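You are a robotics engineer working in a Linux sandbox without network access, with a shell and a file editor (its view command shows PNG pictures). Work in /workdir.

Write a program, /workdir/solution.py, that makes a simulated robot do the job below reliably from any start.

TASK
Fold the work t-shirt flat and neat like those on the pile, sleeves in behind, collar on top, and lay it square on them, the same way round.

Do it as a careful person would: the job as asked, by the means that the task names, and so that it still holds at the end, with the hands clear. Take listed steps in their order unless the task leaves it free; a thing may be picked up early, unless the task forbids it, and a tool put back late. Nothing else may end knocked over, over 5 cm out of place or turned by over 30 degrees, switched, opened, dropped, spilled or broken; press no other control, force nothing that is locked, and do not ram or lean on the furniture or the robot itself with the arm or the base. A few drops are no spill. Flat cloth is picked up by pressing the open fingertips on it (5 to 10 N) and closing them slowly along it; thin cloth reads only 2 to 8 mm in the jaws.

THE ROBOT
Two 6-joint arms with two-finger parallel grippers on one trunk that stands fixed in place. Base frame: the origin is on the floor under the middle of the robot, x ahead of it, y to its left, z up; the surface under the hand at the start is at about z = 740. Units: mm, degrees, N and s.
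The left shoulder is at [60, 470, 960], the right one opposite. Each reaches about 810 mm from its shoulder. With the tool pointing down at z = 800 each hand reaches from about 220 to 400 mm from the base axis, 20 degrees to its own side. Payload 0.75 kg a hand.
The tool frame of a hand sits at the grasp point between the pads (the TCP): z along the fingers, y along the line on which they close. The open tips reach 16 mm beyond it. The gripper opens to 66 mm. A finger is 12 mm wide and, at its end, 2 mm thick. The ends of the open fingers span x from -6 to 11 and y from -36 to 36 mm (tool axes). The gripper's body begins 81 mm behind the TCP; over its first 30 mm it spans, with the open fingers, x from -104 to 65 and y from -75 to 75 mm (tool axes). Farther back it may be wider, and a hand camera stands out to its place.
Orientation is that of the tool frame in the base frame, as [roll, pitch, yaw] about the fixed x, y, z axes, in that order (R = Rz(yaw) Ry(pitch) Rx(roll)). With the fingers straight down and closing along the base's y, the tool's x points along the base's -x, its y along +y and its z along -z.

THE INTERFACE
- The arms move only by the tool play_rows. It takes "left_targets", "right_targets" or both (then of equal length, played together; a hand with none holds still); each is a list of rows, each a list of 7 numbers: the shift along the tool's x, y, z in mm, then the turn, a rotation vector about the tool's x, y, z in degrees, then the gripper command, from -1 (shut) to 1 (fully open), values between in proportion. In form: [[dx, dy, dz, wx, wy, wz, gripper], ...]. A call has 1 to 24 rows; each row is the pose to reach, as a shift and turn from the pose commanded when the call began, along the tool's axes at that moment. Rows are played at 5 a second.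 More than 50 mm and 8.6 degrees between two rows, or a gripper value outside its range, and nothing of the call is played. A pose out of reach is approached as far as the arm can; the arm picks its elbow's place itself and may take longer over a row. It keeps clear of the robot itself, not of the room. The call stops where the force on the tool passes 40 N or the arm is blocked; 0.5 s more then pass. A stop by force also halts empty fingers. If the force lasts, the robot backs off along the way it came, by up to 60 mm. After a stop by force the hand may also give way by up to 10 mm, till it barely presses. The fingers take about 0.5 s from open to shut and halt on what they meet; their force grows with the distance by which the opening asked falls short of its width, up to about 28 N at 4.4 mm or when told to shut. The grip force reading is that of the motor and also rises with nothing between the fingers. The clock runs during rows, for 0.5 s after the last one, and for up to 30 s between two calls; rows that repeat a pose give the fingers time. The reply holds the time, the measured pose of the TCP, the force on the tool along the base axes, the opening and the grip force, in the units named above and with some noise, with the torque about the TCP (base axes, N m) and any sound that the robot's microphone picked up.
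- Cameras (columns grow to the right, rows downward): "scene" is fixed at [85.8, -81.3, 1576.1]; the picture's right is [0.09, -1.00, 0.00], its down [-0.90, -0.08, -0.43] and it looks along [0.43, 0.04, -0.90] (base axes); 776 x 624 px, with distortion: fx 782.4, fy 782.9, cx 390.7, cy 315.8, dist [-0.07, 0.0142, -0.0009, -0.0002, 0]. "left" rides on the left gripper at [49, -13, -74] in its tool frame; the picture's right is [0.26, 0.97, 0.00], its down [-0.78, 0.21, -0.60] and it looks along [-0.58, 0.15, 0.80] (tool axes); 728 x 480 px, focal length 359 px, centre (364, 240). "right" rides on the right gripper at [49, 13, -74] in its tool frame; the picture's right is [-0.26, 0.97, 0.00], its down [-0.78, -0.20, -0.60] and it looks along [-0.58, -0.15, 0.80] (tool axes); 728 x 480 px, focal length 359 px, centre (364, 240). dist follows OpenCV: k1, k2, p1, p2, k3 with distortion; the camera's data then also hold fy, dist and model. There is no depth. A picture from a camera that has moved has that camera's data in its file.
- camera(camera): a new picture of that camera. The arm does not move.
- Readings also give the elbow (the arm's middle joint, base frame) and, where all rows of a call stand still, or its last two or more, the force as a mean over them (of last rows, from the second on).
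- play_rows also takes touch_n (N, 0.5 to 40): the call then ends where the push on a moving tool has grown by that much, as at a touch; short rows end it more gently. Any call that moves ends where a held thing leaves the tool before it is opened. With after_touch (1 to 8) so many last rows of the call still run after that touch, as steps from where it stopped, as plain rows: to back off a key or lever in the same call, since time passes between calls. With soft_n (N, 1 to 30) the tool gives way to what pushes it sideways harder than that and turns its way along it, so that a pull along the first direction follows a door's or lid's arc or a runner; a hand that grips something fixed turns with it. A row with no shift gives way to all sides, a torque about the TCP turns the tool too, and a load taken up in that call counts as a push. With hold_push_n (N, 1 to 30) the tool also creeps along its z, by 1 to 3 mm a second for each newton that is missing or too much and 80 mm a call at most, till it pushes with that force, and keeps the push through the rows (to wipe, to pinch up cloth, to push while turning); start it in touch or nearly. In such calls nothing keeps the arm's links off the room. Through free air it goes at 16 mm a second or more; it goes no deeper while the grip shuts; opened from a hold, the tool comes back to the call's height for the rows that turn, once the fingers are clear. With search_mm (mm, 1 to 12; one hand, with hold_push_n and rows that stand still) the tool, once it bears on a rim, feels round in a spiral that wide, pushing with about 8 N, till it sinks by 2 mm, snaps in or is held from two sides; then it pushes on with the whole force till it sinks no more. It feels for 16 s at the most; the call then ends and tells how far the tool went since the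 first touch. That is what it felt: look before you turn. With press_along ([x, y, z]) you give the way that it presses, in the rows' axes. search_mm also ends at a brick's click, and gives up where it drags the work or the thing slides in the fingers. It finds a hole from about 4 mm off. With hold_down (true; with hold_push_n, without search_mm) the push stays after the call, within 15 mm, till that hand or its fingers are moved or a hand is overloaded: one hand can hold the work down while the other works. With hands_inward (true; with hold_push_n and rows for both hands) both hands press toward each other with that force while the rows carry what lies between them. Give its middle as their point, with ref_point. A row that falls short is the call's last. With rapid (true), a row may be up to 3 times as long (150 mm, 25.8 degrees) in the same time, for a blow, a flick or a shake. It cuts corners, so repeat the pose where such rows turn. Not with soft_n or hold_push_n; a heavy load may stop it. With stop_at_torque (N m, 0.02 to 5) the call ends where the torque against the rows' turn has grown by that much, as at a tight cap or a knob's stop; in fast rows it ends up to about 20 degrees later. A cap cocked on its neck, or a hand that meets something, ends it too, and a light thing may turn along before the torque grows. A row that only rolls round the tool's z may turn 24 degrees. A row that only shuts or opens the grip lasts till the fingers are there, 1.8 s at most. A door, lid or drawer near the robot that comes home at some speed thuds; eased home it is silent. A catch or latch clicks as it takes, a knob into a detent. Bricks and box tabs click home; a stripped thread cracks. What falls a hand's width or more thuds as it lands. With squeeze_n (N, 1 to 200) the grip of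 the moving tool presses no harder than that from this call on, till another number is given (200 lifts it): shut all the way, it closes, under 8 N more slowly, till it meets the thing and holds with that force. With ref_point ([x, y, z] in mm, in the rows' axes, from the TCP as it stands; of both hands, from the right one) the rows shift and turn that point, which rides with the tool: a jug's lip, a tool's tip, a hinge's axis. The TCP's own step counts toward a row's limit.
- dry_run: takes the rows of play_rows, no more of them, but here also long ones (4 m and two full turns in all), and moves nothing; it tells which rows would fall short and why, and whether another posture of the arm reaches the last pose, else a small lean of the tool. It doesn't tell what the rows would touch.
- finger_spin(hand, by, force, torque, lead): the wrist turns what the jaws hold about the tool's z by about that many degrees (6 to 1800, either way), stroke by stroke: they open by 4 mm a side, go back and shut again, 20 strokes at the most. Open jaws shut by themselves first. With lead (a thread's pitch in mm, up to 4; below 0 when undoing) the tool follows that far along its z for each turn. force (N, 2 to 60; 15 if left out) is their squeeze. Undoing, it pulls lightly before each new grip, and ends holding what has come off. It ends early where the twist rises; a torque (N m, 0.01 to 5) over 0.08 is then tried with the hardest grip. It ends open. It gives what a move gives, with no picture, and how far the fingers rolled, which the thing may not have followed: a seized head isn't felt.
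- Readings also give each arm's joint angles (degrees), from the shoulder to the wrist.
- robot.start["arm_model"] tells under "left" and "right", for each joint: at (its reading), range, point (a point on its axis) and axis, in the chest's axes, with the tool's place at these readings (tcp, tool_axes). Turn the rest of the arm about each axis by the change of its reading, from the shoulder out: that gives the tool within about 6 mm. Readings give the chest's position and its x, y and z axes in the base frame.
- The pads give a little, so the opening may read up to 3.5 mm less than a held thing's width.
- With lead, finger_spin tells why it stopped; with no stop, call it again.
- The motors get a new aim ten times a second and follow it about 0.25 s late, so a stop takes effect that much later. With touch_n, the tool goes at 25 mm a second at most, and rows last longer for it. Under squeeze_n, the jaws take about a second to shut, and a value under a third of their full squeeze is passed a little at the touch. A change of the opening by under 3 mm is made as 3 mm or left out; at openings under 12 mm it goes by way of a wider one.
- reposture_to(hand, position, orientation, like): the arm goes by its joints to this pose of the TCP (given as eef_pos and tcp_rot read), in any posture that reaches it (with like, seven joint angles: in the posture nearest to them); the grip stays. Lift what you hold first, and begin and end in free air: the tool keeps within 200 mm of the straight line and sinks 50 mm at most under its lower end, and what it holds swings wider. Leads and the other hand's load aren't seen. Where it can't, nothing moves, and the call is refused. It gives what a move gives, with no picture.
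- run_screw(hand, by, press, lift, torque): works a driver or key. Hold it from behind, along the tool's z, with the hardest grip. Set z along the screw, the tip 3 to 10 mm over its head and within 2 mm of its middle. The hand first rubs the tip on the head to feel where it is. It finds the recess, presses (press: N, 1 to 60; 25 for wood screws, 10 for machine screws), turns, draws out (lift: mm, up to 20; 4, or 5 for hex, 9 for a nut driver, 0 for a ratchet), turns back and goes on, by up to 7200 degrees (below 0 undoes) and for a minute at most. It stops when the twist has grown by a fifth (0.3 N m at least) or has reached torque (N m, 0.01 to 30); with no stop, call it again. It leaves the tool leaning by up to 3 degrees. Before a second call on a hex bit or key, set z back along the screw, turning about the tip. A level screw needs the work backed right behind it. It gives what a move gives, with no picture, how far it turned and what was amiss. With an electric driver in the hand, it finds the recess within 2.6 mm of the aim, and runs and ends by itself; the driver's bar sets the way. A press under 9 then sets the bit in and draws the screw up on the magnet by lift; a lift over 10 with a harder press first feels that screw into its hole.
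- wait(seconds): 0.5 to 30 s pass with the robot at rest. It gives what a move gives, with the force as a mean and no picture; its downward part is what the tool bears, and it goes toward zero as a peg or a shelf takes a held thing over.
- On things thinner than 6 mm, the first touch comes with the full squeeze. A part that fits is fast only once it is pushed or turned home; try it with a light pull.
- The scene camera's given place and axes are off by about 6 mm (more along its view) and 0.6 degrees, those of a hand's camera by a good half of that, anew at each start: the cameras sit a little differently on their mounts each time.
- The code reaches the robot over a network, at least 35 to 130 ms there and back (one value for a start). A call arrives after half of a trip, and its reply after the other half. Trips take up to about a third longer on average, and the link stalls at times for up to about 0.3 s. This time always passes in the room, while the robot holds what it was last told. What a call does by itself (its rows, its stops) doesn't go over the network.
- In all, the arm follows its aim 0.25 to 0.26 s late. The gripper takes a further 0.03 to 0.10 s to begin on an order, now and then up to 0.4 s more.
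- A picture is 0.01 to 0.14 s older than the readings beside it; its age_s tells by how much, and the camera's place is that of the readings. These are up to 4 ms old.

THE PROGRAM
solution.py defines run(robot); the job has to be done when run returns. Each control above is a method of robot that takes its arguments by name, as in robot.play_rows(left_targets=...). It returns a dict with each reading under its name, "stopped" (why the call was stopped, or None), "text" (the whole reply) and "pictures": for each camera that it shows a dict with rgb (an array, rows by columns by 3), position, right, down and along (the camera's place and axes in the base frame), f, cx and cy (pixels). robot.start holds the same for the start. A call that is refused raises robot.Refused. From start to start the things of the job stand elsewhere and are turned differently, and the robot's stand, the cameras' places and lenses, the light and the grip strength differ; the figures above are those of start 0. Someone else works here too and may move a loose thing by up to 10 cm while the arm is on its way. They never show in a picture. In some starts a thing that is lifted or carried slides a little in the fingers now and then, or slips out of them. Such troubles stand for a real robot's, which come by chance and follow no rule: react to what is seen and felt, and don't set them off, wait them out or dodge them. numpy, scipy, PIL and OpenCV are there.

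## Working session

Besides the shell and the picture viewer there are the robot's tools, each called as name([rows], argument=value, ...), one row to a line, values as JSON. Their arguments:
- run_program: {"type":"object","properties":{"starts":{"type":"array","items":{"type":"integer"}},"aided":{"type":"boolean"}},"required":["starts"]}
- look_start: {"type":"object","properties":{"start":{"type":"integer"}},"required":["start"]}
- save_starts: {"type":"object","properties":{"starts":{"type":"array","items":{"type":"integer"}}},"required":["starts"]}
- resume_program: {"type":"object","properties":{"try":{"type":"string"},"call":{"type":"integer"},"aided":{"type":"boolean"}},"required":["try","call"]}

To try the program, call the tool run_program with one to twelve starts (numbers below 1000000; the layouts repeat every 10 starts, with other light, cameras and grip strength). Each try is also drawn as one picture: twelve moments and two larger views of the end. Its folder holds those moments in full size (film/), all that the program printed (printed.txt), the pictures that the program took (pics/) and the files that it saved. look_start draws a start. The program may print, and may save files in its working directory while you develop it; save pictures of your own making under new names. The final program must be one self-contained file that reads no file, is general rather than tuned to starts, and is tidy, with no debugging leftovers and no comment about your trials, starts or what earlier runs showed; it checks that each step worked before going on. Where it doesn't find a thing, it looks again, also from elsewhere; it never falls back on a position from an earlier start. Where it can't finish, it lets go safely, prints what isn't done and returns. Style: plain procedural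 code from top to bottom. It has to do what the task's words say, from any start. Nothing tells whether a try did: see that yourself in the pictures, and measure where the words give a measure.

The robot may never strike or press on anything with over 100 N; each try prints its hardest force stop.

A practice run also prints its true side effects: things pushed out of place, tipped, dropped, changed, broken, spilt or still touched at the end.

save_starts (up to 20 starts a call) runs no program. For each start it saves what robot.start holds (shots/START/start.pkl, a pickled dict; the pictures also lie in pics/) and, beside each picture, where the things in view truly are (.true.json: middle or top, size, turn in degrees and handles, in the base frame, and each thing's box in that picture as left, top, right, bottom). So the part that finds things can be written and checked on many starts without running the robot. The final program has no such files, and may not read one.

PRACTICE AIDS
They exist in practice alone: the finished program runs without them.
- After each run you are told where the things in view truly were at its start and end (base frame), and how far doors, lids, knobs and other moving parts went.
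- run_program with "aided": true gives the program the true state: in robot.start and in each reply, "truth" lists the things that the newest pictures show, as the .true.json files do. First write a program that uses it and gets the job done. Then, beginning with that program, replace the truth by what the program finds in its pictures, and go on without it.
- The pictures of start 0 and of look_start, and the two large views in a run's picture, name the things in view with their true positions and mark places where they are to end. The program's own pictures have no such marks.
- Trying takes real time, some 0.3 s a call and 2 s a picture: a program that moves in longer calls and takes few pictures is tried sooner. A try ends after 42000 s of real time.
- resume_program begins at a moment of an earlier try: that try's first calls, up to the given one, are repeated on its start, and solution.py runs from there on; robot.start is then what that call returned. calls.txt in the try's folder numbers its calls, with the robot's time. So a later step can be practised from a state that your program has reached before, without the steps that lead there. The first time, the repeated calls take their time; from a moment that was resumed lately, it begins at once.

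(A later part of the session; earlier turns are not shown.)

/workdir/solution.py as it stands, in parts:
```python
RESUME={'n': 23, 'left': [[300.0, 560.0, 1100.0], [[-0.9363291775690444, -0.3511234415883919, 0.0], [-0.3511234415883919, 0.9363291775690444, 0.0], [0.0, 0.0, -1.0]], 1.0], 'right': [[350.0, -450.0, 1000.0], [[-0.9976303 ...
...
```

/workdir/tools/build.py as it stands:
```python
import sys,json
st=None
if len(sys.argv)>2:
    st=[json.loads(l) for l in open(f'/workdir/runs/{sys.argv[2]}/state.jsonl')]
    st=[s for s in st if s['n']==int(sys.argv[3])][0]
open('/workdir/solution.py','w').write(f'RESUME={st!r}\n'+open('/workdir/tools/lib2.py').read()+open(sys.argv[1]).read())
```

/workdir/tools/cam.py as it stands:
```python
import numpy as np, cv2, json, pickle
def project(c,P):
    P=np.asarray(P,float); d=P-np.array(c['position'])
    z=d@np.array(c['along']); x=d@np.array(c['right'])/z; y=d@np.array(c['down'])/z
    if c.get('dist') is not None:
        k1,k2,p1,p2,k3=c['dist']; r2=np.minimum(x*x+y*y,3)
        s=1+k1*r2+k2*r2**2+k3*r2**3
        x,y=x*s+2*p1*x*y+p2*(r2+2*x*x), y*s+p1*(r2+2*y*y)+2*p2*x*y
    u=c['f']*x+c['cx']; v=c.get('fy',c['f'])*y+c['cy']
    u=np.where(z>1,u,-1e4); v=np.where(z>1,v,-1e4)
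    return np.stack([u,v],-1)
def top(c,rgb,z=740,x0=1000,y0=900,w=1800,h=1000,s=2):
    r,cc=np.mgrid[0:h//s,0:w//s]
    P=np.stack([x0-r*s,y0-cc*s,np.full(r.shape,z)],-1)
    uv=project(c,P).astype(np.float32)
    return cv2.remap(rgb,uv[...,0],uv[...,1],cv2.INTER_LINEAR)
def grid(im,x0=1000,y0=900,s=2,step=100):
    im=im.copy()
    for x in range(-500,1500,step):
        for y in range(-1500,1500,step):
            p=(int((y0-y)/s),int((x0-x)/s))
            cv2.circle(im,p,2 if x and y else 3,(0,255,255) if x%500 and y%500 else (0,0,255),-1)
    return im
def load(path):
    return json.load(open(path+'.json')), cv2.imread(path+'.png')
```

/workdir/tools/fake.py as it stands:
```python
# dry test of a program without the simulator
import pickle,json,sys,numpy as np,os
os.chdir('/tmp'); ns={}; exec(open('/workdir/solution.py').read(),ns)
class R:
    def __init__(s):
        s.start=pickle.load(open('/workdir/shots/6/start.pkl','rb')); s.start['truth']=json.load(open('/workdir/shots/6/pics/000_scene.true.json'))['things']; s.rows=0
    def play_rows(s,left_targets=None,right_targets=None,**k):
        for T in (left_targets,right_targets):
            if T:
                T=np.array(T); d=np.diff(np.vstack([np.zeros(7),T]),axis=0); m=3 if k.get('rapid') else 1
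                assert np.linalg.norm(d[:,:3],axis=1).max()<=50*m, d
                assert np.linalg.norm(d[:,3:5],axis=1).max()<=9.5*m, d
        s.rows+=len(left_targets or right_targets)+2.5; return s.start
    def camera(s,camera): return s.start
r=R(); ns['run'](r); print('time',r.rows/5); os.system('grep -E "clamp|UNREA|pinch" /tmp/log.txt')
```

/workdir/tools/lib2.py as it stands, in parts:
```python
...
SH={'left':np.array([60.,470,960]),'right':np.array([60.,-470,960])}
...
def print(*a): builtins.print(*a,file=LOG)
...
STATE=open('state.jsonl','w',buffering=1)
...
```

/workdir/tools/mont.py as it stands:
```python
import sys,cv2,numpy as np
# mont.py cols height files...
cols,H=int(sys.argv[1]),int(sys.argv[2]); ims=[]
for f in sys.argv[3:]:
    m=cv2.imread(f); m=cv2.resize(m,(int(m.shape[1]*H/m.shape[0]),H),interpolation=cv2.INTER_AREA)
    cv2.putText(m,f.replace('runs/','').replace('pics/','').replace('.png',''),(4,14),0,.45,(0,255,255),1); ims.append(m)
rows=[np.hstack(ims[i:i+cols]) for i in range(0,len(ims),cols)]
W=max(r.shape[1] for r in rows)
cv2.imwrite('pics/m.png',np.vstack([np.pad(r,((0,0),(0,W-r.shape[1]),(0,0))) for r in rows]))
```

```bash
cd /workdir; python3 - <<'E'
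import pickle,numpy as np
np.set_printoptions(suppress=True,precision=3)
for s in (0,5,13):
    d=pickle.load(open(f'shots/{s}/start.pkl','rb'))
    m=d['arm_model']['right']; print(m['at'],m['range'],m['point'],m['axis'] if s==0 else '')
    print(d['chest position'],d['chest axes'])
E
grep -h "^#" runs/*/log.txt | grep -o "j \[.*\]" | tr -d 'j[],' | awk '{for(i=1;i<=7;i++){if(NR==1||$i<a[i])a[i]=$i; if(NR==1||$i>b[i])b[i]=$i}} END{for(i=1;i<=7;i++)print i,a[i],b[i]}'
```

```text
[50.15, 6.64, 0.0, 77.71, -0.01, 96.85, 49.85] [[-175.0, 175.0], [-104.0, 70.0], [0.0, 0.0], [2.0, 178.0], [-175.0, 175.0], [-105.0, 126.0], [-175.0, 175.0]] [[60.0, -470.0, -48.1], [60.0, -470.0, 0.0], [60.0, -470.0, 0.0], [120.1, -398.0, 291.1], [247.7, -245.2, 310.8], [311.4, -168.8, 320.6], [310.1, -170.5, 215.9]] [[0.0, 0.0, 1.0], [-0.7677, 0.6408, 0.0], [0.0, 0.0, 0.0], [-0.7677, 0.6408, 0.0], [0.6377, 0.764, 0.0984], [-0.7677, 0.6409, -0.0003], [-0.0132, -0.0162, -0.9998]]
[-0.3, 0.0, 960.0] [[1.0, -0.0002, 0.0], [0.0002, 1.0, 0.0], [0.0, 0.0, 1.0]]
[40.22, 6.28, 0.0, 89.18, -0.01, 85.76, 39.95] [[-175.0, 175.0], [-104.0, 70.0], [0.0, 0.0], [2.0, 178.0], [-175.0, 175.0], [-105.0, 126.0], [-175.0, 175.0]] [[60.0, -470.0, -48.1], [60.0, -470.0, 0.0], [60.0, -470.0, 0.0], [130.2, -410.6, 291.7], [282.3, -282.0, 272.7], [358.3, -217.7, 263.2], [356.6, -219.2, 158.5]] 
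[0.0, 0.2, 959.9] [[1.0, -0.0002, 0.0], [0.0002, 1.0, 0.0], [0.0, 0.0, 1.0]]
[49.18, 0.11, 0.0, 79.25, 0.05, 101.72, 49.04] [[-175.0, 175.0], [-104.0, 70.0], [0.0, 0.0], [2.0, 178.0], [-175.0, 175.0], [-105.0, 126.0], [-175.0, 175.0]] [[60.0, -470.0, -48.1], [60.0, -470.0, 0.0], [60.0, -470.0, 0.0], [99.3, -424.5, 299.9], [227.8, -275.7, 336.8], [292.0, -201.4, 355.3], [290.6, -202.8, 250.5]] 
[0.0, -0.0, 960.1] [[1.0, -0.0002, 0.0], [0.0002, 1.0, 0.0], [0.0, 0.0, 1.0]]
1 -78 74
2 -34 69
3 0 0
4 22 153
5 -24 34
6 19 117
7 -135 170
```

```bash
cd /workdir; cat > tools/lib3.py <<'E'
import numpy as np, cv2, json, time, builtins
from scipy.spatial.transform import Rotation as Rot
SHOULDER={'left':np.array([60.,470,960]),'right':np.array([60.,-470,960])}; SH=SHOULDER
S={}
LOG=open('log.txt','w',buffering=1); STATE=open('state.jsonl','w',buffering=1)
def print(*a): builtins.print(*a,file=LOG)
np.set_printoptions(suppress=True,linewidth=200)
class Trouble(Exception): pass
def way(deg): return np.array([np.cos(np.radians(deg)),np.sin(np.radians(deg))])
def ang(v): return np.degrees(np.arctan2(v[1],v[0]))
def azim(h,p): return ang(np.array(p[:2])-SH[h][:2])
def frame(head,lean):
    return (Rot.from_rotvec([lean[1],-lean[0],0],degrees=True)*Rot.from_euler('z',head,degrees=True)).as_matrix()*[-1,1,-1]
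def unframe(h,p,R):
    z=R[:,2]; n=np.hypot(z[0],z[1]); lean=z[:2]/max(n,1e-9)*np.degrees(np.arctan2(n,-z[2]))
    x=-(Rot.from_rotvec([-lean[1],lean[0],0],degrees=True).as_matrix()@R[:,0]); az=azim(h,p)
    return az+(ang(x)-az+180)%360-180,lean
def reaches(h,p,lean):
    t=np.radians(np.hypot(*lean)); z=np.append(np.array(lean)*np.pi/180*np.sinc(t/np.pi),-np.cos(t))
    w=np.array(p)-200*z-SH[h]; r=np.hypot(w[0],w[1]); d=np.linalg.norm(w)
    if d>597 or d<150 or r<60: return False
    e=np.arctan2(w[2],r)+np.arccos((305.8**2+d*d-300**2)/(2*305.8*d))
    f=(w-305.8*np.array([w[0]/r*np.cos(e),w[1]/r*np.cos(e),np.sin(e)]))/300
    return 10.5<np.degrees(e)<170 and f@z>np.cos(np.radians(119))
def leaned(h,p,lean):
    out=way(azim(h,p))
    for t in range(0,125):
        if reaches(h,p,lean+out*t): return lean+out*t
    raise Trouble(f'{h} hand cannot reach {np.round(p)}')
def meas(h,r=None): return np.array((r or S['last'])[h+'_eef_pos'],float)
def sync(h,r):
    p=meas(h,r); head,lean=unframe(h,p,Rot.from_euler('xyz',r[h+'_tcp_rot'],degrees=True).as_matrix())
    S[h]=np.array([*p,head,*lean,S[h][6] if h in S else 1.])
def note():
    S['n']+=1; STATE.write(json.dumps({'n':S['n'],**{h:S[h].tolist() for h in SH}})+'\n')
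def init(robot):
    S['robot']=robot; S['last']=robot.start; S['n']=0
    for h in SH: sync(h,robot.start)
    if RESUME:
        S['n']=RESUME['n']
        for h in SH:
            s=RESUME[h]
            if len(s)==3: head,lean=unframe(h,s[0],np.array(s[1])); s=[*s[0],head,*lean,s[2]]
            S[h]=np.array(s,float)
def pos(h): return S[h][:3].copy()
def head(h): return S[h][3]
def W(p=None,head=None,lean=None,grip=None): return p,head,lean,grip
def move(left=None,right=None,step=45,turn=8,quiet=False,**kw):
    ways={h:w for h,w in (('left',left),('right',right)) if w}; cur={h:S[h].copy() for h in ways}; rows={h:[] for h in ways}
    for i in range(max(map(len,ways.values()))):
        nxt={}
        for h,w in ways.items():
            p,hd,lean,g=w[i] if i<len(w) else W(); s=cur[h].copy()
            if p is not None: s[:3]=p
            if hd is not None: s[3]=hd
            if g is not None: s[6]=g
            if lean is not None: s[4:6]=lean*way(azim(h,s)) if np.isscalar(lean) else lean
            s[4:6]=leaned(h,s[:3],s[4:6]); nxt[h]=s
        k=1
        while True:
            seg={}; worst=0
            for h in ways:
                seg[h]=np.linspace(cur[h],nxt[h],k+1)
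                for s in seg[h][1:-1]: s[4:6]=leaned(h,s[:3],s[4:6])
                d=np.diff(seg[h],axis=0); Rs=Rot.from_matrix([frame(s[3],s[4:6]) for s in seg[h]])
                roll=not d[:,[0,1,2,4,5]].any()
                worst=max(worst,np.linalg.norm(d[:,:3],axis=1).max()/step,np.abs(d[:,3]).max()/(23 if roll else 30),0 if roll else np.degrees((Rs[:-1].inv()*Rs[1:]).magnitude().max())/turn)
            if worst<=1: break
            k=max(k+1,int(k*min(worst,4)))
        for h in ways: rows[h]+=list(seg[h][1:])
        cur=nxt
    for a in range(0,len(rows[h]),24):
        args={}
        for h in ways:
            R0=frame(S[h][3],S[h][4:6])
            args[h+'_targets']=[[*map(float,R0.T@(s[:3]-S[h][:3])),*map(float,Rot.from_matrix(R0.T@frame(s[3],s[4:6])).as_rotvec(degrees=True)),float(s[6])] for s in rows[h][a:a+24]]
        r=S['last']=S['robot'].play_rows(**args,**kw)
        for h in ways:
            S[h]=rows[h][a:a+24][-1].copy()
            if not quiet: print(f"#{S['n']+1} t{r['time']:.1f} {h[0]}",np.round(S[h][:6]).astype(int),'err',np.round(meas(h)-S[h][:3]).astype(int),'F',np.round(r[h+'_ft_force']).astype(int),'w',r[h+'_grip_width'],r[h+'_gripper_force'])
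        if r['stopped'] or 'short' in r['text']:
            for h in ways: sync(h,r)
            note(); print('STOP',r['stopped'],[l for l in r['text'].split('\n') if not l.startswith(('time','left_','right_','chest'))]); raise Trouble('stopped')
        note()
    return r
def look(name='scene'):
    r=S['robot'].camera(camera=name); note(); print('call',S['n'],'picture',name)
    for t in r.get('truth',[]):
        if t['name']=='work t-shirt': print('  shirt',np.array(t['own_corners']).astype(int).tolist(),np.array(t['neck']).astype(int).tolist(),t['lies_open'],t['top_z'],np.array(t['corners']).astype(int)[:,:2].tolist())
        elif name=='scene': print('  ',t['name'][:6],t['centre'],t.get('yaw'))
    return r
def pinch_lean(h,xy,hd,z):
    """the head nearest to hd, and the least lean about the closing line, that reach xy"""
    for cost in range(0,140,2):
        for d in range(-cost,cost+1,2):
            for t in {cost-abs(d),abs(d)-cost}:
                lean=way(hd+d)*t
                if abs(t)<=42 and all(reaches(h,[*(xy-lean*.26),z+dz],lean) for dz in (0,60)): return hd+d,lean
    raise Trouble('pinch out of reach')
def pinch(goals,open_=1,depth=8,floor=741):
    ways={}
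    for h,(xy,hd) in goals.items():
        hd,lean=pinch_lean(h,np.array(xy,float),hd,floor+5); tip=np.array([*xy,floor])-16*frame(hd,lean)[:,2]; q=lambda z:tip+[0,0,z]
        print('pinch',h,np.round(xy),round(hd),np.round(lean))
        gs=np.linspace(open_,-1,6)[1:].tolist()+[-1,-1]
        ways[h]=[W(q(130),hd,lean,open_),W(q(50),lean=lean),W(q(20)),W(q(3)),W(q(-depth)),W(q(-depth-.3))]+[W(q(-depth-.3*(i%2)),grip=g) for i,g in enumerate(gs)]
    return move(**ways)
def release(hs,by=(0,0,0),up=120,g=.3):
    by=np.array(by,float)
    return move(**{h:[W(pos(h)+by*.3+[0,0,.5],grip=-.3),W(pos(h)+by*.6+[0,0,1],grip=g),W(pos(h)+by+[0,0,10]),W(pos(h)+by+[0,0,up],grip=1)] for h in hs})
def park():
    move([W([300,560,1100],20,0)],[W([300,-620,1100],-30,0)],quiet=True); return look()
def overview(h,p,tilt=40):
    move(**{h:[W(p,azim(h,p),tilt,1),W(head=azim(h,p)+(168 if h=='left' else -168)),W()]},quiet=True)
    r=look(h); move(**{h:[W(head=azim(h,p))]},quiet=True); return r
def pair(c,z,th,D,hl,hr,lean=0):
    """hands D either side of c, the left one in direction th"""
    e=way(th)*D; return W([*(c+e),z],hl+th,lean),W([*(c-e),z],hr+th,lean)
def both(pairs,**k): return move([a for a,b in pairs],[b for a,b in pairs],**k)
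E
sed -i 's/lib2.py/lib3.py/' tools/build.py
cat > exp.py <<'E'
def run(robot):
    init(robot)
    pinch({'left':((578,22),-60),'right':((286,22),85)},open_=.8)
    look('left'); look('right')
    b=pos('left'); a=pos('right'); hl=head('left'); hr=head('right'); D=np.linalg.norm((a-b)[:2])/2+8
    move([W(b+[5,0,60])],[W(a+[-5,0,60])])
    both([pair(np.array(c),z,th,D,hl,hr) for th,c,z in ((0,(440,80),1000),(20,(450,100),1200),(55,(480,60),1290),(90,(520,0),1300))]); look()
    xf=285; L=280
    both([pair(np.array([x,0]),758+z,90,D,hl,hr) for x,z in ((xf+200,L+215),(xf+100,L+130),(xf-45,L+15),(xf,L),(xf+.7*L,.7*L),(xf+L+5,27))]); look()
    release(['left','right']); park()
E
python3 tools/build.py exp.py 025_start0 23; python3 tools/fake.py 2>&1 | tail -5
```

```text
 [  -7.93667699   18.20353004   -9.67849203   -0.37089244    0.70796917    7.85802976    0.        ]
 [  -7.93667699   18.20353004   -9.67849203   -0.34968363    0.79750751    7.85343056    0.        ]
 [  -7.93667699   18.20353004   -9.67849203   -0.32249059    0.89490776    7.84801537    0.        ]
 [  -7.93667699   18.20353004   -9.67849203   15.11513726  -10.86715713 -351.6328375     0.        ]
 [  -7.93667699   18.20353004   -9.67849203   -0.41853086   -0.5156118     7.88425904    0.        ]]
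```

resume_program(try="025_start0", call=23, aided=true)

```text
start 0: the program ran to its end; ended at 117 s after 13 calls; force stops 0; side effects: none; picture: runs/030_start0/film.png
truly, at the start (base frame, mm): work t-shirt middle [479.0, -78.0, 782.0], its own corners (two of the hem, then the upper outer ends) [[448.0, -24.0, 742.0], [388.0, -80.0, 741.0], [519.0, -139.0, 741.0], [373.0, 32.0, 741.0]], the middle of its top edge [506.0, -73.0, 748.0], 13% lying open; folded work shirt middle [501.0, -427.0, 769.0], turned -69.0 degrees
truly, at the end (base frame, mm): work t-shirt middle [431.0, -16.0, 753.0], its own corners (two of the hem, then the upper outer ends) [[587.0, -151.0, 742.0], [435.0, -49.0, 744.0], [425.0, -94.0, 747.0], [547.0, -62.0, 741.0]], the middle of its top edge [462.0, -197.0, 742.0], 33% lying open; folded work shirt middle [501.0, -427.0, 769.0], turned -69.0 degrees; folded work shirt middle [505.0, -438.0, 749.0], turned -71.0 degrees
```

```bash
cd /workdir; cut -c1-220 runs/030_start0/log.txt; python3 tools/mont.py 3 420 $(ls runs/030_start0/pics/*.png | tail -5)
```

```text
pinch left [578  22] -60 [ 15. -26.]
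pinch right [286  22] 85 [0. 0.]
#24 t95.9 l [574  29 747 -60  15 -26] err [  0 -13  18] F [-8  4 11] w 22.0 1.8
#24 t95.9 r [286  22 749  85   0   0] err [10  3 12] F [ 0 -3  8] w 24.2 0.2
#25 t97.4 l [574  29 747 -60  15 -26] err [ -3 -15  18] F [-5  2 10] w 3.4 28.2
#25 t97.4 r [286  22 749  85   0   0] err [12  3 12] F [ 0 -4  9] w 5.5 27.6
call 26 picture left
  shirt [[297, 4, 743], [372, 363, 741], [366, 336, 754], [342, -61, 743]] [237, 142, 742] 0.45 778.0 [[582, -35], [578, 420], [301, 392], [318, -63]]
call 27 picture right
  shirt [[297, 4, 743], [372, 363, 741], [366, 336, 754], [342, -61, 743]] [237, 142, 742] 0.45 778.0 [[582, -35], [578, 420], [301, 392], [318, -63]]
#28 t98.5 l [579  29 807 -60  15 -26] err [-15  -9 -23] F [-2  0 -3] w 3.2 27.5
#28 t98.5 r [281  22 809  85   0   0] err [ 12  -5 -11] F [ 6  5 -2] w 5.0 27.8
#29 t103.7 l [ 520  152 1300   30   47  -32] err [  5  -4 -14] F [ 3 -4  0] w 2.8 28.0
#29 t103.7 r [ 520 -152 1300  175   47   32] err [-7  9 -5] F [-8 -2 -8] w 4.9 27.9
call 30 picture scene
  shirt [[539, -138, 1301], [554, -87, 843], [509, -119, 806], [575, -98, 1153]] [556, -164, 1172] 0.1 1325.0 [[568, -199], [574, 133], [457, 137], [503, -167]]
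#31 t109.1 l [570 152 785  30   2  -1] err [ -7 -12   1] F [-10   4   2] w 2.8 28.4
#31 t109.1 r [ 570 -152  785  175    2    1] err [-11  16   0] F [-10  -4   1] w 4.9 28.0
call 32 picture scene
  shirt [[582, -136, 770], [435, -49, 743], [426, -95, 747], [548, -62, 741]] [463, -195, 742] 0.33 797.0 [[609, -132], [576, 147], [280, 136], [281, -196]]
   folded [501.0, -427.0, 769.0] -69.0
   folded [505.0, -438.0, 749.0] -71.0
#33 t111.1 l [570 152 905  30   6  -4] err [ -4  -2 -20] F [-1  0 -2] w 65.7 0.0
#33 t111.1 r [ 570 -152  905  175    6    4] err [ -2   2 -17] F [9 6 0] w 65.8 0.0
call 36 picture scene
  shirt [[587, -151, 742], [435, -49, 744], [425, -94, 747], [547, -62, 741]] [462, -197, 742] 0.33 797.0 [[616, -140], [584, 140], [280, 136], [281, -196]]
   folded [501.0, -427.0, 769.0] -69.0
   folded [505.0, -438.0, 749.0] -71.0
```

View /workdir/pics/m.png

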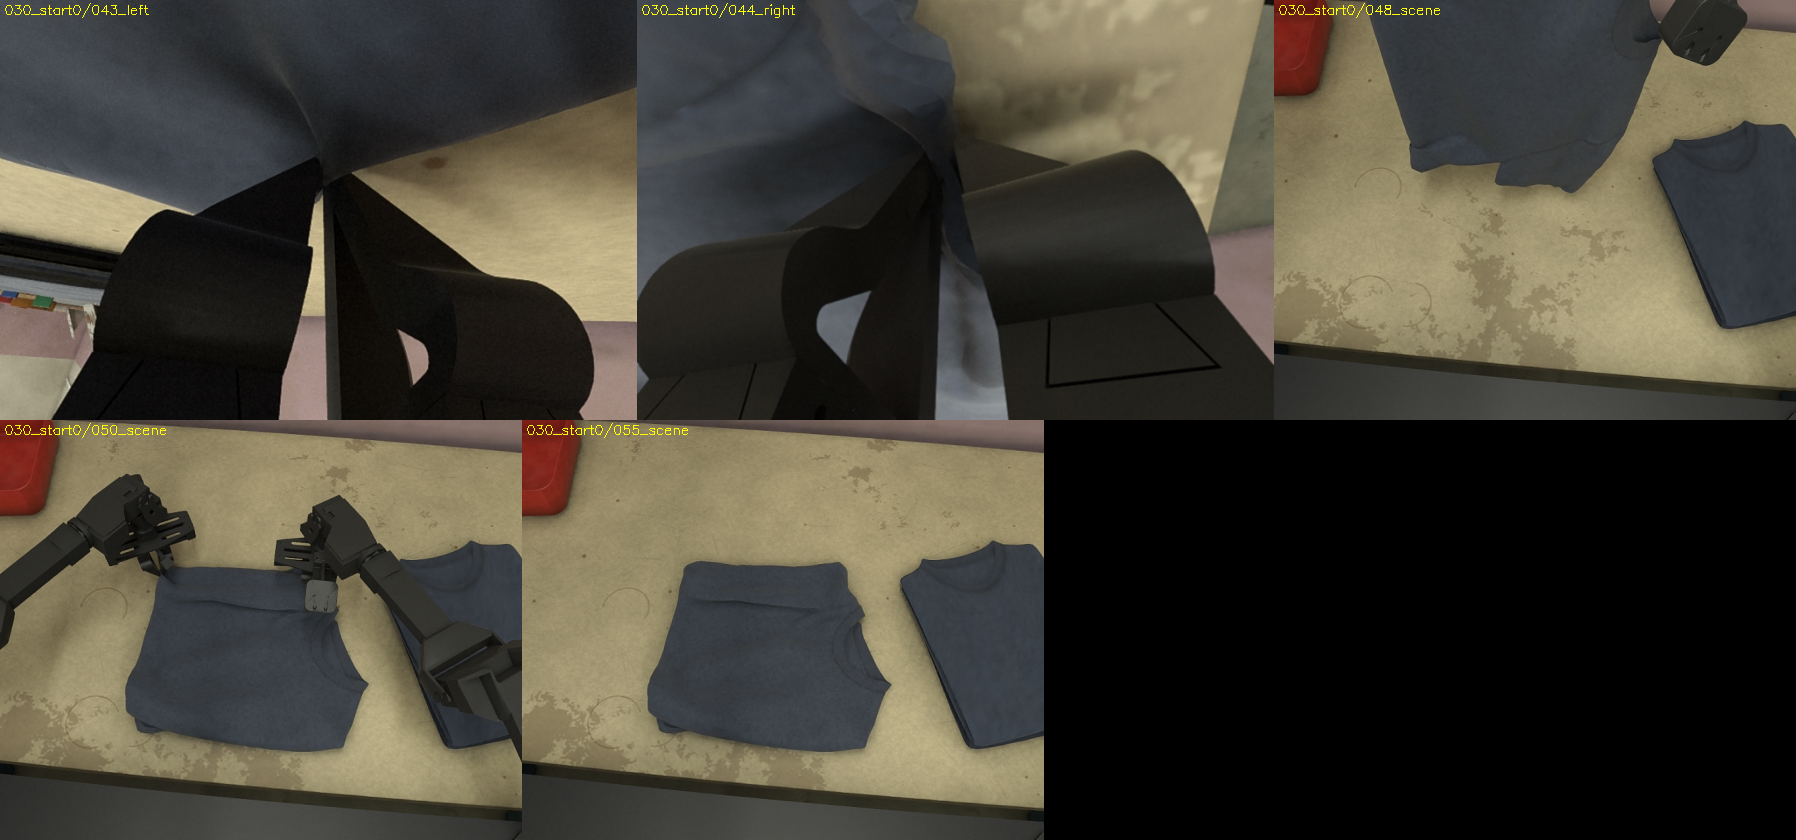

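```bash
cd /workdir; cat > tools/zv.py <<'E'
# zv.py cols mm_per_px cx cy half files... : zoomed top views -> pics/m.png
import sys; sys.path.insert(0,'/workdir/tools')
from cam import *
cols=int(sys.argv[1]); s,cx,cy,hf=map(float,sys.argv[2:6]); ims=[]
for f in sys.argv[6:]:
    f=f.replace('.png',''); z=755.
    if '@' in f: f,z=f.split('@'); z=float(z)
    c,im=load(f); n=int(2*hf/s); r,cc=np.mgrid[0:n,0:n]
    uv=project(c,np.stack([cx+hf-r*s,cy+hf-cc*s,np.full(r.shape,z)],-1)).astype(np.float32)
    t=cv2.remap(im,uv[...,0],uv[...,1],cv2.INTER_CUBIC).astype(float)
    b=(t[...,0]>t[...,2]*1.2); g=125/max(np.median(t[...,0][b]),20) if b.any() else 1
    t=grid(np.clip(t*g,0,255).astype(np.uint8),cx+hf,cy+hf,s)
    cv2.putText(t,f.replace('runs/','').replace('pics/',''),(4,14),0,.45,(0,0,255),1); ims.append(t)
rows=[np.hstack(ims[i:i+cols]) for i in range(0,len(ims),cols)]
W=max(r.shape[1] for r in rows)
cv2.imwrite('/workdir/pics/m.png',np.vstack([np.pad(r,((0,0),(0,W-r.shape[1]),(0,0))) for r in rows]))
E
python3 tools/zv.py 1 0.8 440 -20 240 runs/030_start0/pics/055_scene; python3 - <<'E'
import cv2,numpy as np
a=cv2.imread('/workdir/pics/m.png'); b=cv2.imread('/workdir/runs/030_start0/pics/048_scene.png')[0:330,100:650]
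b=np.clip(cv2.resize(b,(1000,600),interpolation=cv2.INTER_CUBIC)*2.0,0,255).astype(np.uint8)
cv2.imwrite('/workdir/pics/m.png',np.hstack([a,b]))
E
```

```text
(no output)
```

View /workdir/pics/m.png

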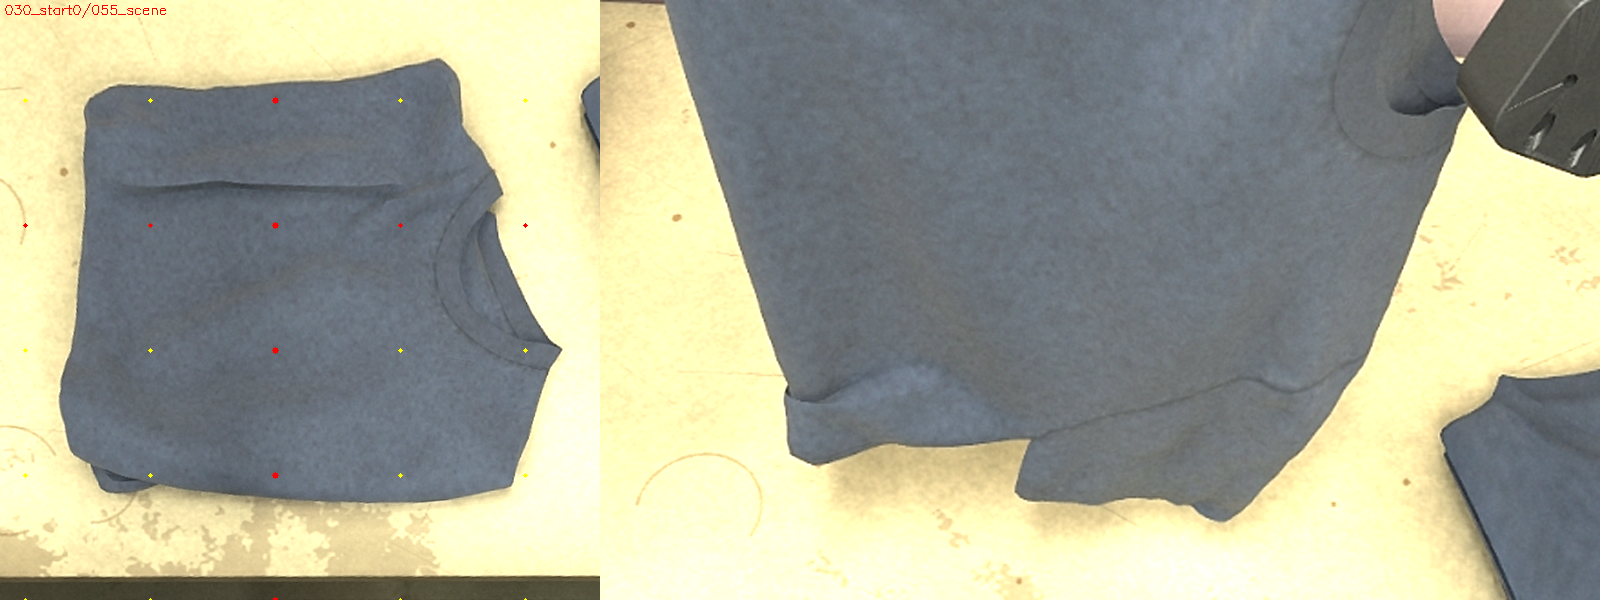

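```bash
cd /workdir
cat > exp.py <<'E'
def run(robot):
    init(robot)
    for i,(op,dp) in enumerate(((1,8),(.3,8),(1,16),(.3,16),(1,3),(.6,12))):
        x=350+(i%3)*80; dy=(i//3)*70
        print('=== open',op,'depth',dp)
        pinch({'left':((x,330-dy*.6),0),'right':((x,20+dy*.5),0 if x<400 else 20)},open_=op,depth=dp)
        move([W(pos('left')+[0,0,30]),W(),W()],[W(pos('right')+[0,0,30]),W(),W()])
        move([W(pos('left')-[0,0,18],grip=-1),W(grip=.5),W(pos('left')+[0,0,40])],[W(pos('right')-[0,0,18]),W(grip=.5),W(pos('right')+[0,0,40])],quiet=True)
    park()
E
python3 tools/build.py exp.py 025_start0 23
```

```text
(no output)
```

resume_program(try="025_start0", call=23, aided=true)

```text
start 0: the program crashed; ended at 94 s after 1 calls; force stops 0; side effects: ts tee is still touched; picture: runs/031_start0/film.png
truly, at the start (base frame, mm): work t-shirt middle [479.0, -78.0, 782.0], its own corners (two of the hem, then the upper outer ends) [[448.0, -24.0, 742.0], [388.0, -80.0, 741.0], [519.0, -139.0, 741.0], [373.0, 32.0, 741.0]], the middle of its top edge [506.0, -73.0, 748.0], 13% lying open; folded work shirt middle [501.0, -427.0, 769.0], turned -69.0 degrees
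truly, at the end (base frame, mm): work t-shirt middle [414.0, 188.0, 748.0], its own corners (two of the hem, then the upper outer ends) [[278.0, -1.0, 742.0], [375.0, 357.0, 741.0], [365.0, 333.0, 747.0], [335.0, -51.0, 743.0]], the middle of its top edge [229.0, 151.0, 742.0], 46% lying open
Traceback (most recent call last):
  File "solution.py", line 126, in run
    pinch({'left':((x,330-dy*.6),0),'right':((x,20+dy*.5),0 if x<400 else 20)},open_=op,depth=dp)
    ~~~~~^^^^^^^^^^^^^^^^^^^^^^^^^^^^^^^^^^^^^^^^^^^^^^^^^^^^^^^^^^^^^^^^^^^^^^^^^^^^^^^^^^^^^^^^
  File "solution.py", line 108, in pinch
    return move(**ways)
  File "solution.py", line 84, in move
    note(); print('STOP',r['stopped'],[l for l in r['text'].split('\n') if not l.startswith(('time','left_','right_','chest'))]); raise Trouble('stopped')
                                                                                                                                  ^^^^^^^^^^^^^^^^^^^^^^^^
<run_path>.Trouble: stopped
```

```bash
cd /workdir; cut -c1-160 runs/031_start0/log.txt | grep -v "^pinch"
```

```text
=== open 1 depth 8
#24 t93.7 l [350 330 749   0   0   0] err [ 6 -1 14] F [-1  0  6] w 52.8 0.1
#24 t93.7 r [350  20 749   0   0   0] err [ 5  5 14] F [1 1 3] w 52.6 0.0
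STOP stopped in row 18 (left hand): the held thing left the tool; the commanded pose is now the measured one ["left joints allow a turn about the tool's z of: [
```

```bash
cd /workdir; python3 - <<'E'
s=open('tools/lib3.py').read()
a=s.index('def pinch(goals'); b=s.index('def release')
s=s[:a]+'''def pinch(goals,open_=1,depth=8,floor=741,n=5):
    ways={}; low={}
    for h,(xy,hd) in goals.items():
        hd,lean=pinch_lean(h,np.array(xy,float),hd,floor+5); tip=np.array([*xy,floor])-16*frame(hd,lean)[:,2]; q=lambda z:tip+[0,0,z]
        print('pinch',h,np.round(xy),round(hd),np.round(lean)); low[h]=(q(-depth),hd,lean)
        ways[h]=[W(q(130),hd,lean,open_),W(q(50),lean=lean),W(q(20)),W(q(3)),W(q(-depth))]
    move(**ways,quiet=True)
    for k in range(4):
        try:
            ways={}
            for h,(p,hd,lean) in low.items():
                g=min(open_,S['last'][h+'_grip_width']/33-1)
                ways[h]=[W(p-[0,0,.3*(i%2)],hd,lean,x) for i,x in enumerate(np.linspace(g,-1,n+1).tolist()+[-1,-1])]
            return move(**ways)
        except Trouble: pass
'''+s[b:]
s=s.replace("if not l.startswith(('time','left_','right_','chest'))]","if 'short' in l]")
open('tools/lib3.py','w').write(s)
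E
python3 tools/build.py exp.py 025_start0 23
```

```text
(no output)
```

resume_program(try="025_start0", call=23, aided=true)

```text
start 0: the program ran to its end; ended at 171 s after 29 calls; force stops 0; side effects: none; picture: runs/032_start0/film.png
truly, at the start (base frame, mm): work t-shirt middle [479.0, -78.0, 782.0], its own corners (two of the hem, then the upper outer ends) [[448.0, -24.0, 742.0], [388.0, -80.0, 741.0], [519.0, -139.0, 741.0], [373.0, 32.0, 741.0]], the middle of its top edge [506.0, -73.0, 748.0], 13% lying open; folded work shirt middle [501.0, -427.0, 769.0], turned -69.0 degrees
truly, at the end (base frame, mm): work t-shirt middle [406.0, 193.0, 749.0], its own corners (two of the hem, then the upper outer ends) [[271.0, 9.0, 742.0], [371.0, 351.0, 741.0], [350.0, 323.0, 745.0], [335.0, -57.0, 743.0]], the middle of its top edge [219.0, 162.0, 742.0], 43% lying open; folded work shirt middle [501.0, -427.0, 769.0], turned -69.0 degrees; folded work shirt middle [505.0, -438.0, 749.0], turned -71.0 degrees
```

```bash
cd /workdir; cut -c1-160 runs/032_start0/log.txt | grep -v "^pinch"
```

```text
=== open 1 depth 8
#25 t94.2 l [350 330 749   0   0   0] err [ 6 -1 15] F [ 0 -1  8] w 52.6 0.0
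#25 t94.2 r [350  20 749   0   0   0] err [ 5  5 14] F [0 1 5] w 52.8 0.1
STOP stopped in row 2 (left hand): the held thing left the tool; the commanded pose is now the measured one []
#26 t97.5 l [350 330 749   0   0   0] err [ 9 -1 13] F [-4  4 28] w 5.0 25.3
#26 t97.5 r [350  20 749   0   0   0] err [ 4  8 13] F [3 5 8] w 6.6 18.7
#27 t98.6 l [350 330 779   0   0   0] err [ 0 -4 -5] F [ 3 -6 -3] w 4.8 24.4
#27 t98.6 r [350  20 779   0   0   0] err [-4  5 -6] F [ 4  9 -3] w 6.4 18.0
=== open 0.3 depth 8
#30 t106.0 l [430 330 749   0   0   0] err [ 6 -5 11] F [-2 -1 18] w 5.0 17.6
#30 t106.0 r [428  19 749  20   8   3] err [ 3  6 14] F [ 4  5 10] w 2.2 21.7
#31 t107.2 l [430 330 779   0   0   0] err [-2 -2 -9] F [ 2 -2 -3] w 4.1 27.9
#31 t107.2 r [428  19 779  20   8   3] err [-1  0 -9] F [ 5 10 -3] w 2.2 21.8
=== open 1 depth 16
#34 t118.4 l [510 330 741   0   0   0] err [10 -5 20] F [-1  0  6] w 40.3 0.1
#34 t118.4 r [503  18 739  20  24   9] err [ 5 12 24] F [3 4 1] w 40.5 0.1
STOP stopped in row 3 (left hand): the held thing left the tool; the commanded pose is now the measured one []
#35 t126.4 l [510 330 741   0   0   0] err [11 -8 19] F [ 1 -2 18] w 9.0 11.7
#35 t126.4 r [503  18 739  20  24   9] err [ 2 13 23] F [-2 -2 10] w 6.9 7.3
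#36 t127.5 l [510 330 771   0   0   0] err [-2 -8 -5] F [ 6 -4 -3] w 7.8 8.1
#36 t127.5 r [503  18 769  20  24   9] err [-8  7 -4] F [ 7 11 -2] w 6.9 6.8
=== open 0.3 depth 16
#39 t139.4 l [350 288 741   0   0   0] err [12 -5 19] F [-6  1 31] w 3.9 28.1
#39 t139.4 r [348  55 741   0   6   0] err [ 4 10 21] F [ 2  4 12] w 8.4 9.4
#40 t140.6 l [350 288 771   0   0   0] err [ 3 -3 -2] F [ 3 -7 -4] w 3.4 28.1
#40 t140.6 r [348  55 771   0   6   0] err [-3  4 -6] F [ 4  9 -2] w 8.1 7.9
=== open 1 depth 3
#43 t148.1 l [430 288 754   0   0   0] err [ 5 -7  7] F [0 0 4] w 11.8 5.6
#43 t148.1 r [425  53 753  20  17   6] err [-2  9 12] F [-5 -5  2] w 13.4 2.4
STOP stopped in row 5 (left hand): the held thing left the tool; the commanded pose is now the measured one []
#44 t150.7 l [430 288 754   0   0   0] err [ 4 -7  7] F [-2 -2  7] w 7.3 18.3
#44 t150.7 r [425  53 753  20  17   6] err [-3  9 10] F [1 4 6] w 4.5 27.8
#45 t151.8 l [430 288 784   0   0   0] err [-2 -6 -7] F [ 5 -8 -3] w 7.1 17.7
#45 t151.8 r [425  53 783  20  17   6] err [-7  5 -7] F [ 6 15 -3] w 4.3 27.0
=== open 0.6 depth 12
#48 t164.0 l [510 288 745   0   0   0] err [ 6 -7 15] F [-4  0 16] w 8.5 19.6
#48 t164.0 r [500  51 741  20  38  14] err [ 4 10 21] F [4 7 8] w 5.5 16.9
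#49 t165.2 l [510 288 775   0   0   0] err [-3 -6 -7] F [ 5 -6 -2] w 8.3 18.4
#49 t165.2 r [500  51 771  20  38  14] err [-4  6 -7] F [ 6 10 -3] w 5.5 16.6
call 52 picture scene
  shirt [[271, 9, 742], [371, 351, 741], [350, 323, 745], [335, -57, 743]] [219, 162, 742] 0.43 781.0 [[539, -3], [562, 393], [284, 382], [280, -27]]
   folded [501.0, -427.0, 769.0] -69.0
   folded [505.0, -438.0, 749.0] -71.0
```

```bash
cd /workdir
cat > exp.py <<'E'
def run(robot):
    init(robot)
    pinch({'left':((565,20),0),'right':((296,20),0)})
    b=pos('left'); a=pos('right'); hl=head('left'); hr=head('right'); D=(565-296)/2+6
    move([W(b+[0,0,60])],[W(a+[0,0,60])]); look()
    both([pair(np.array(c),z,th,D,hl,hr) for th,c,z in ((0,(440,80),1000),(20,(450,100),1200),(55,(480,60),1270),(90,(520,0),1270))]); look()
    xf=285; L=225
    both([pair(np.array([x,0]),758+z,90,D,hl,hr) for x,z in ((xf+200,L+215),(xf+100,L+130),(xf-45,L+15),(xf,L),(xf+.7*L+15,.7*L),(xf+L+30,27))]); look()
    release(['left','right']); park()
E
python3 tools/build.py exp.py 025_start0 23
```

```text
(no output)
```

resume_program(try="025_start0", call=23, aided=true)

```text
start 0: the program ran to its end; ended at 125 s after 11 calls; force stops 0; side effects: none; picture: runs/033_start0/film.png
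truly, at the start (base frame, mm): work t-shirt middle [479.0, -78.0, 782.0], its own corners (two of the hem, then the upper outer ends) [[448.0, -24.0, 742.0], [388.0, -80.0, 741.0], [519.0, -139.0, 741.0], [373.0, 32.0, 741.0]], the middle of its top edge [506.0, -73.0, 748.0], 13% lying open; folded work shirt middle [501.0, -427.0, 769.0], turned -69.0 degrees
truly, at the end (base frame, mm): work t-shirt middle [439.0, -12.0, 754.0], its own corners (two of the hem, then the upper outer ends) [[550.0, -159.0, 759.0], [519.0, -48.0, 741.0], [508.0, -87.0, 749.0], [411.0, -51.0, 749.0]], the middle of its top edge [430.0, -206.0, 742.0], 27% lying open; folded work shirt middle [501.0, -427.0, 769.0], turned -69.0 degrees; folded work shirt middle [505.0, -438.0, 749.0], turned -71.0 degrees
```

```bash
cd /workdir; cut -c1-180 runs/033_start0/log.txt | grep -v folded; python3 tools/zv.py 2 0.9 440 -20 250 $(ls runs/033_start0/pics/*.png | tail -2)
```

```text
pinch left [565  20] -10 [32. -6.]
pinch right [296  20] 0 [0. 0.]
#25 t102.5 l [557  21 746 -10  32  -6] err [ 4 -7 18] F [-5  6  8] w 6.9 14.7
#25 t102.5 r [296  20 749   0   0   0] err [ 5  8 13] F [0 1 9] w 7.0 17.8
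#26 t103.5 l [557  21 806 -10  32  -6] err [ -3   1 -14] F [ 9 -9 -3] w 6.7 13.6
#26 t103.5 r [296  20 809   0   0   0] err [  0  -2 -15] F [ 0  0 -3] w 6.4 16.7
call 27 picture scene
  shirt [[272, 15, 776], [368, 349, 742], [361, 316, 754], [343, -58, 743]] [228, 116, 742] 0.43 804.0 [[567, -3], [572, 396], [297, 370], [220, 42]]
#28 t108.3 l [ 520  140 1270   80   42  -30] err [  6   1 -12] F [ 9 -7  5] w 6.4 13.3
#28 t108.3 r [ 520 -140 1270   90   42   30] err [-3  2 -1] F [-6 -2 -5] w 6.2 16.0
call 29 picture scene
  shirt [[534, -152, 1249], [582, -67, 824], [524, -112, 788], [562, -42, 1094]] [570, -177, 1141] 0.09 1279.0 [[609, -188], [539, 153], [461, 135], [504, -177]]
#30 t113.9 l [540 140 785  80   0   0] err [-6 -5  1] F [-9  6  1] w 6.3 12.8
#30 t113.9 r [ 540 -140  785   90    0    0] err [-4  4  2] F [-9 -6  1] w 6.2 15.7
call 31 picture scene
  shirt [[540, -161, 770], [519, -48, 741], [508, -87, 749], [412, -51, 750]] [434, -205, 742] 0.26 798.0 [[561, 137], [332, 164], [325, -221], [512, -214]]
#32 t121.0 l [540 140 905  80   1  -1] err [ -8  -1 -15] F [-1 -1 -2] w 65.8 0.1
#32 t121.0 r [ 540 -140  905   90    1    1] err [ -5   0 -14] F [ 0  0 -3] w 65.9 0.1
call 34 picture scene
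  shirt [[550, -159, 759], [519, -48, 741], [508, -87, 749], [411, -51, 749]] [430, -206, 742] 0.27 797.0 [[565, -173], [562, 138], [331, 163], [324, -221]]
```

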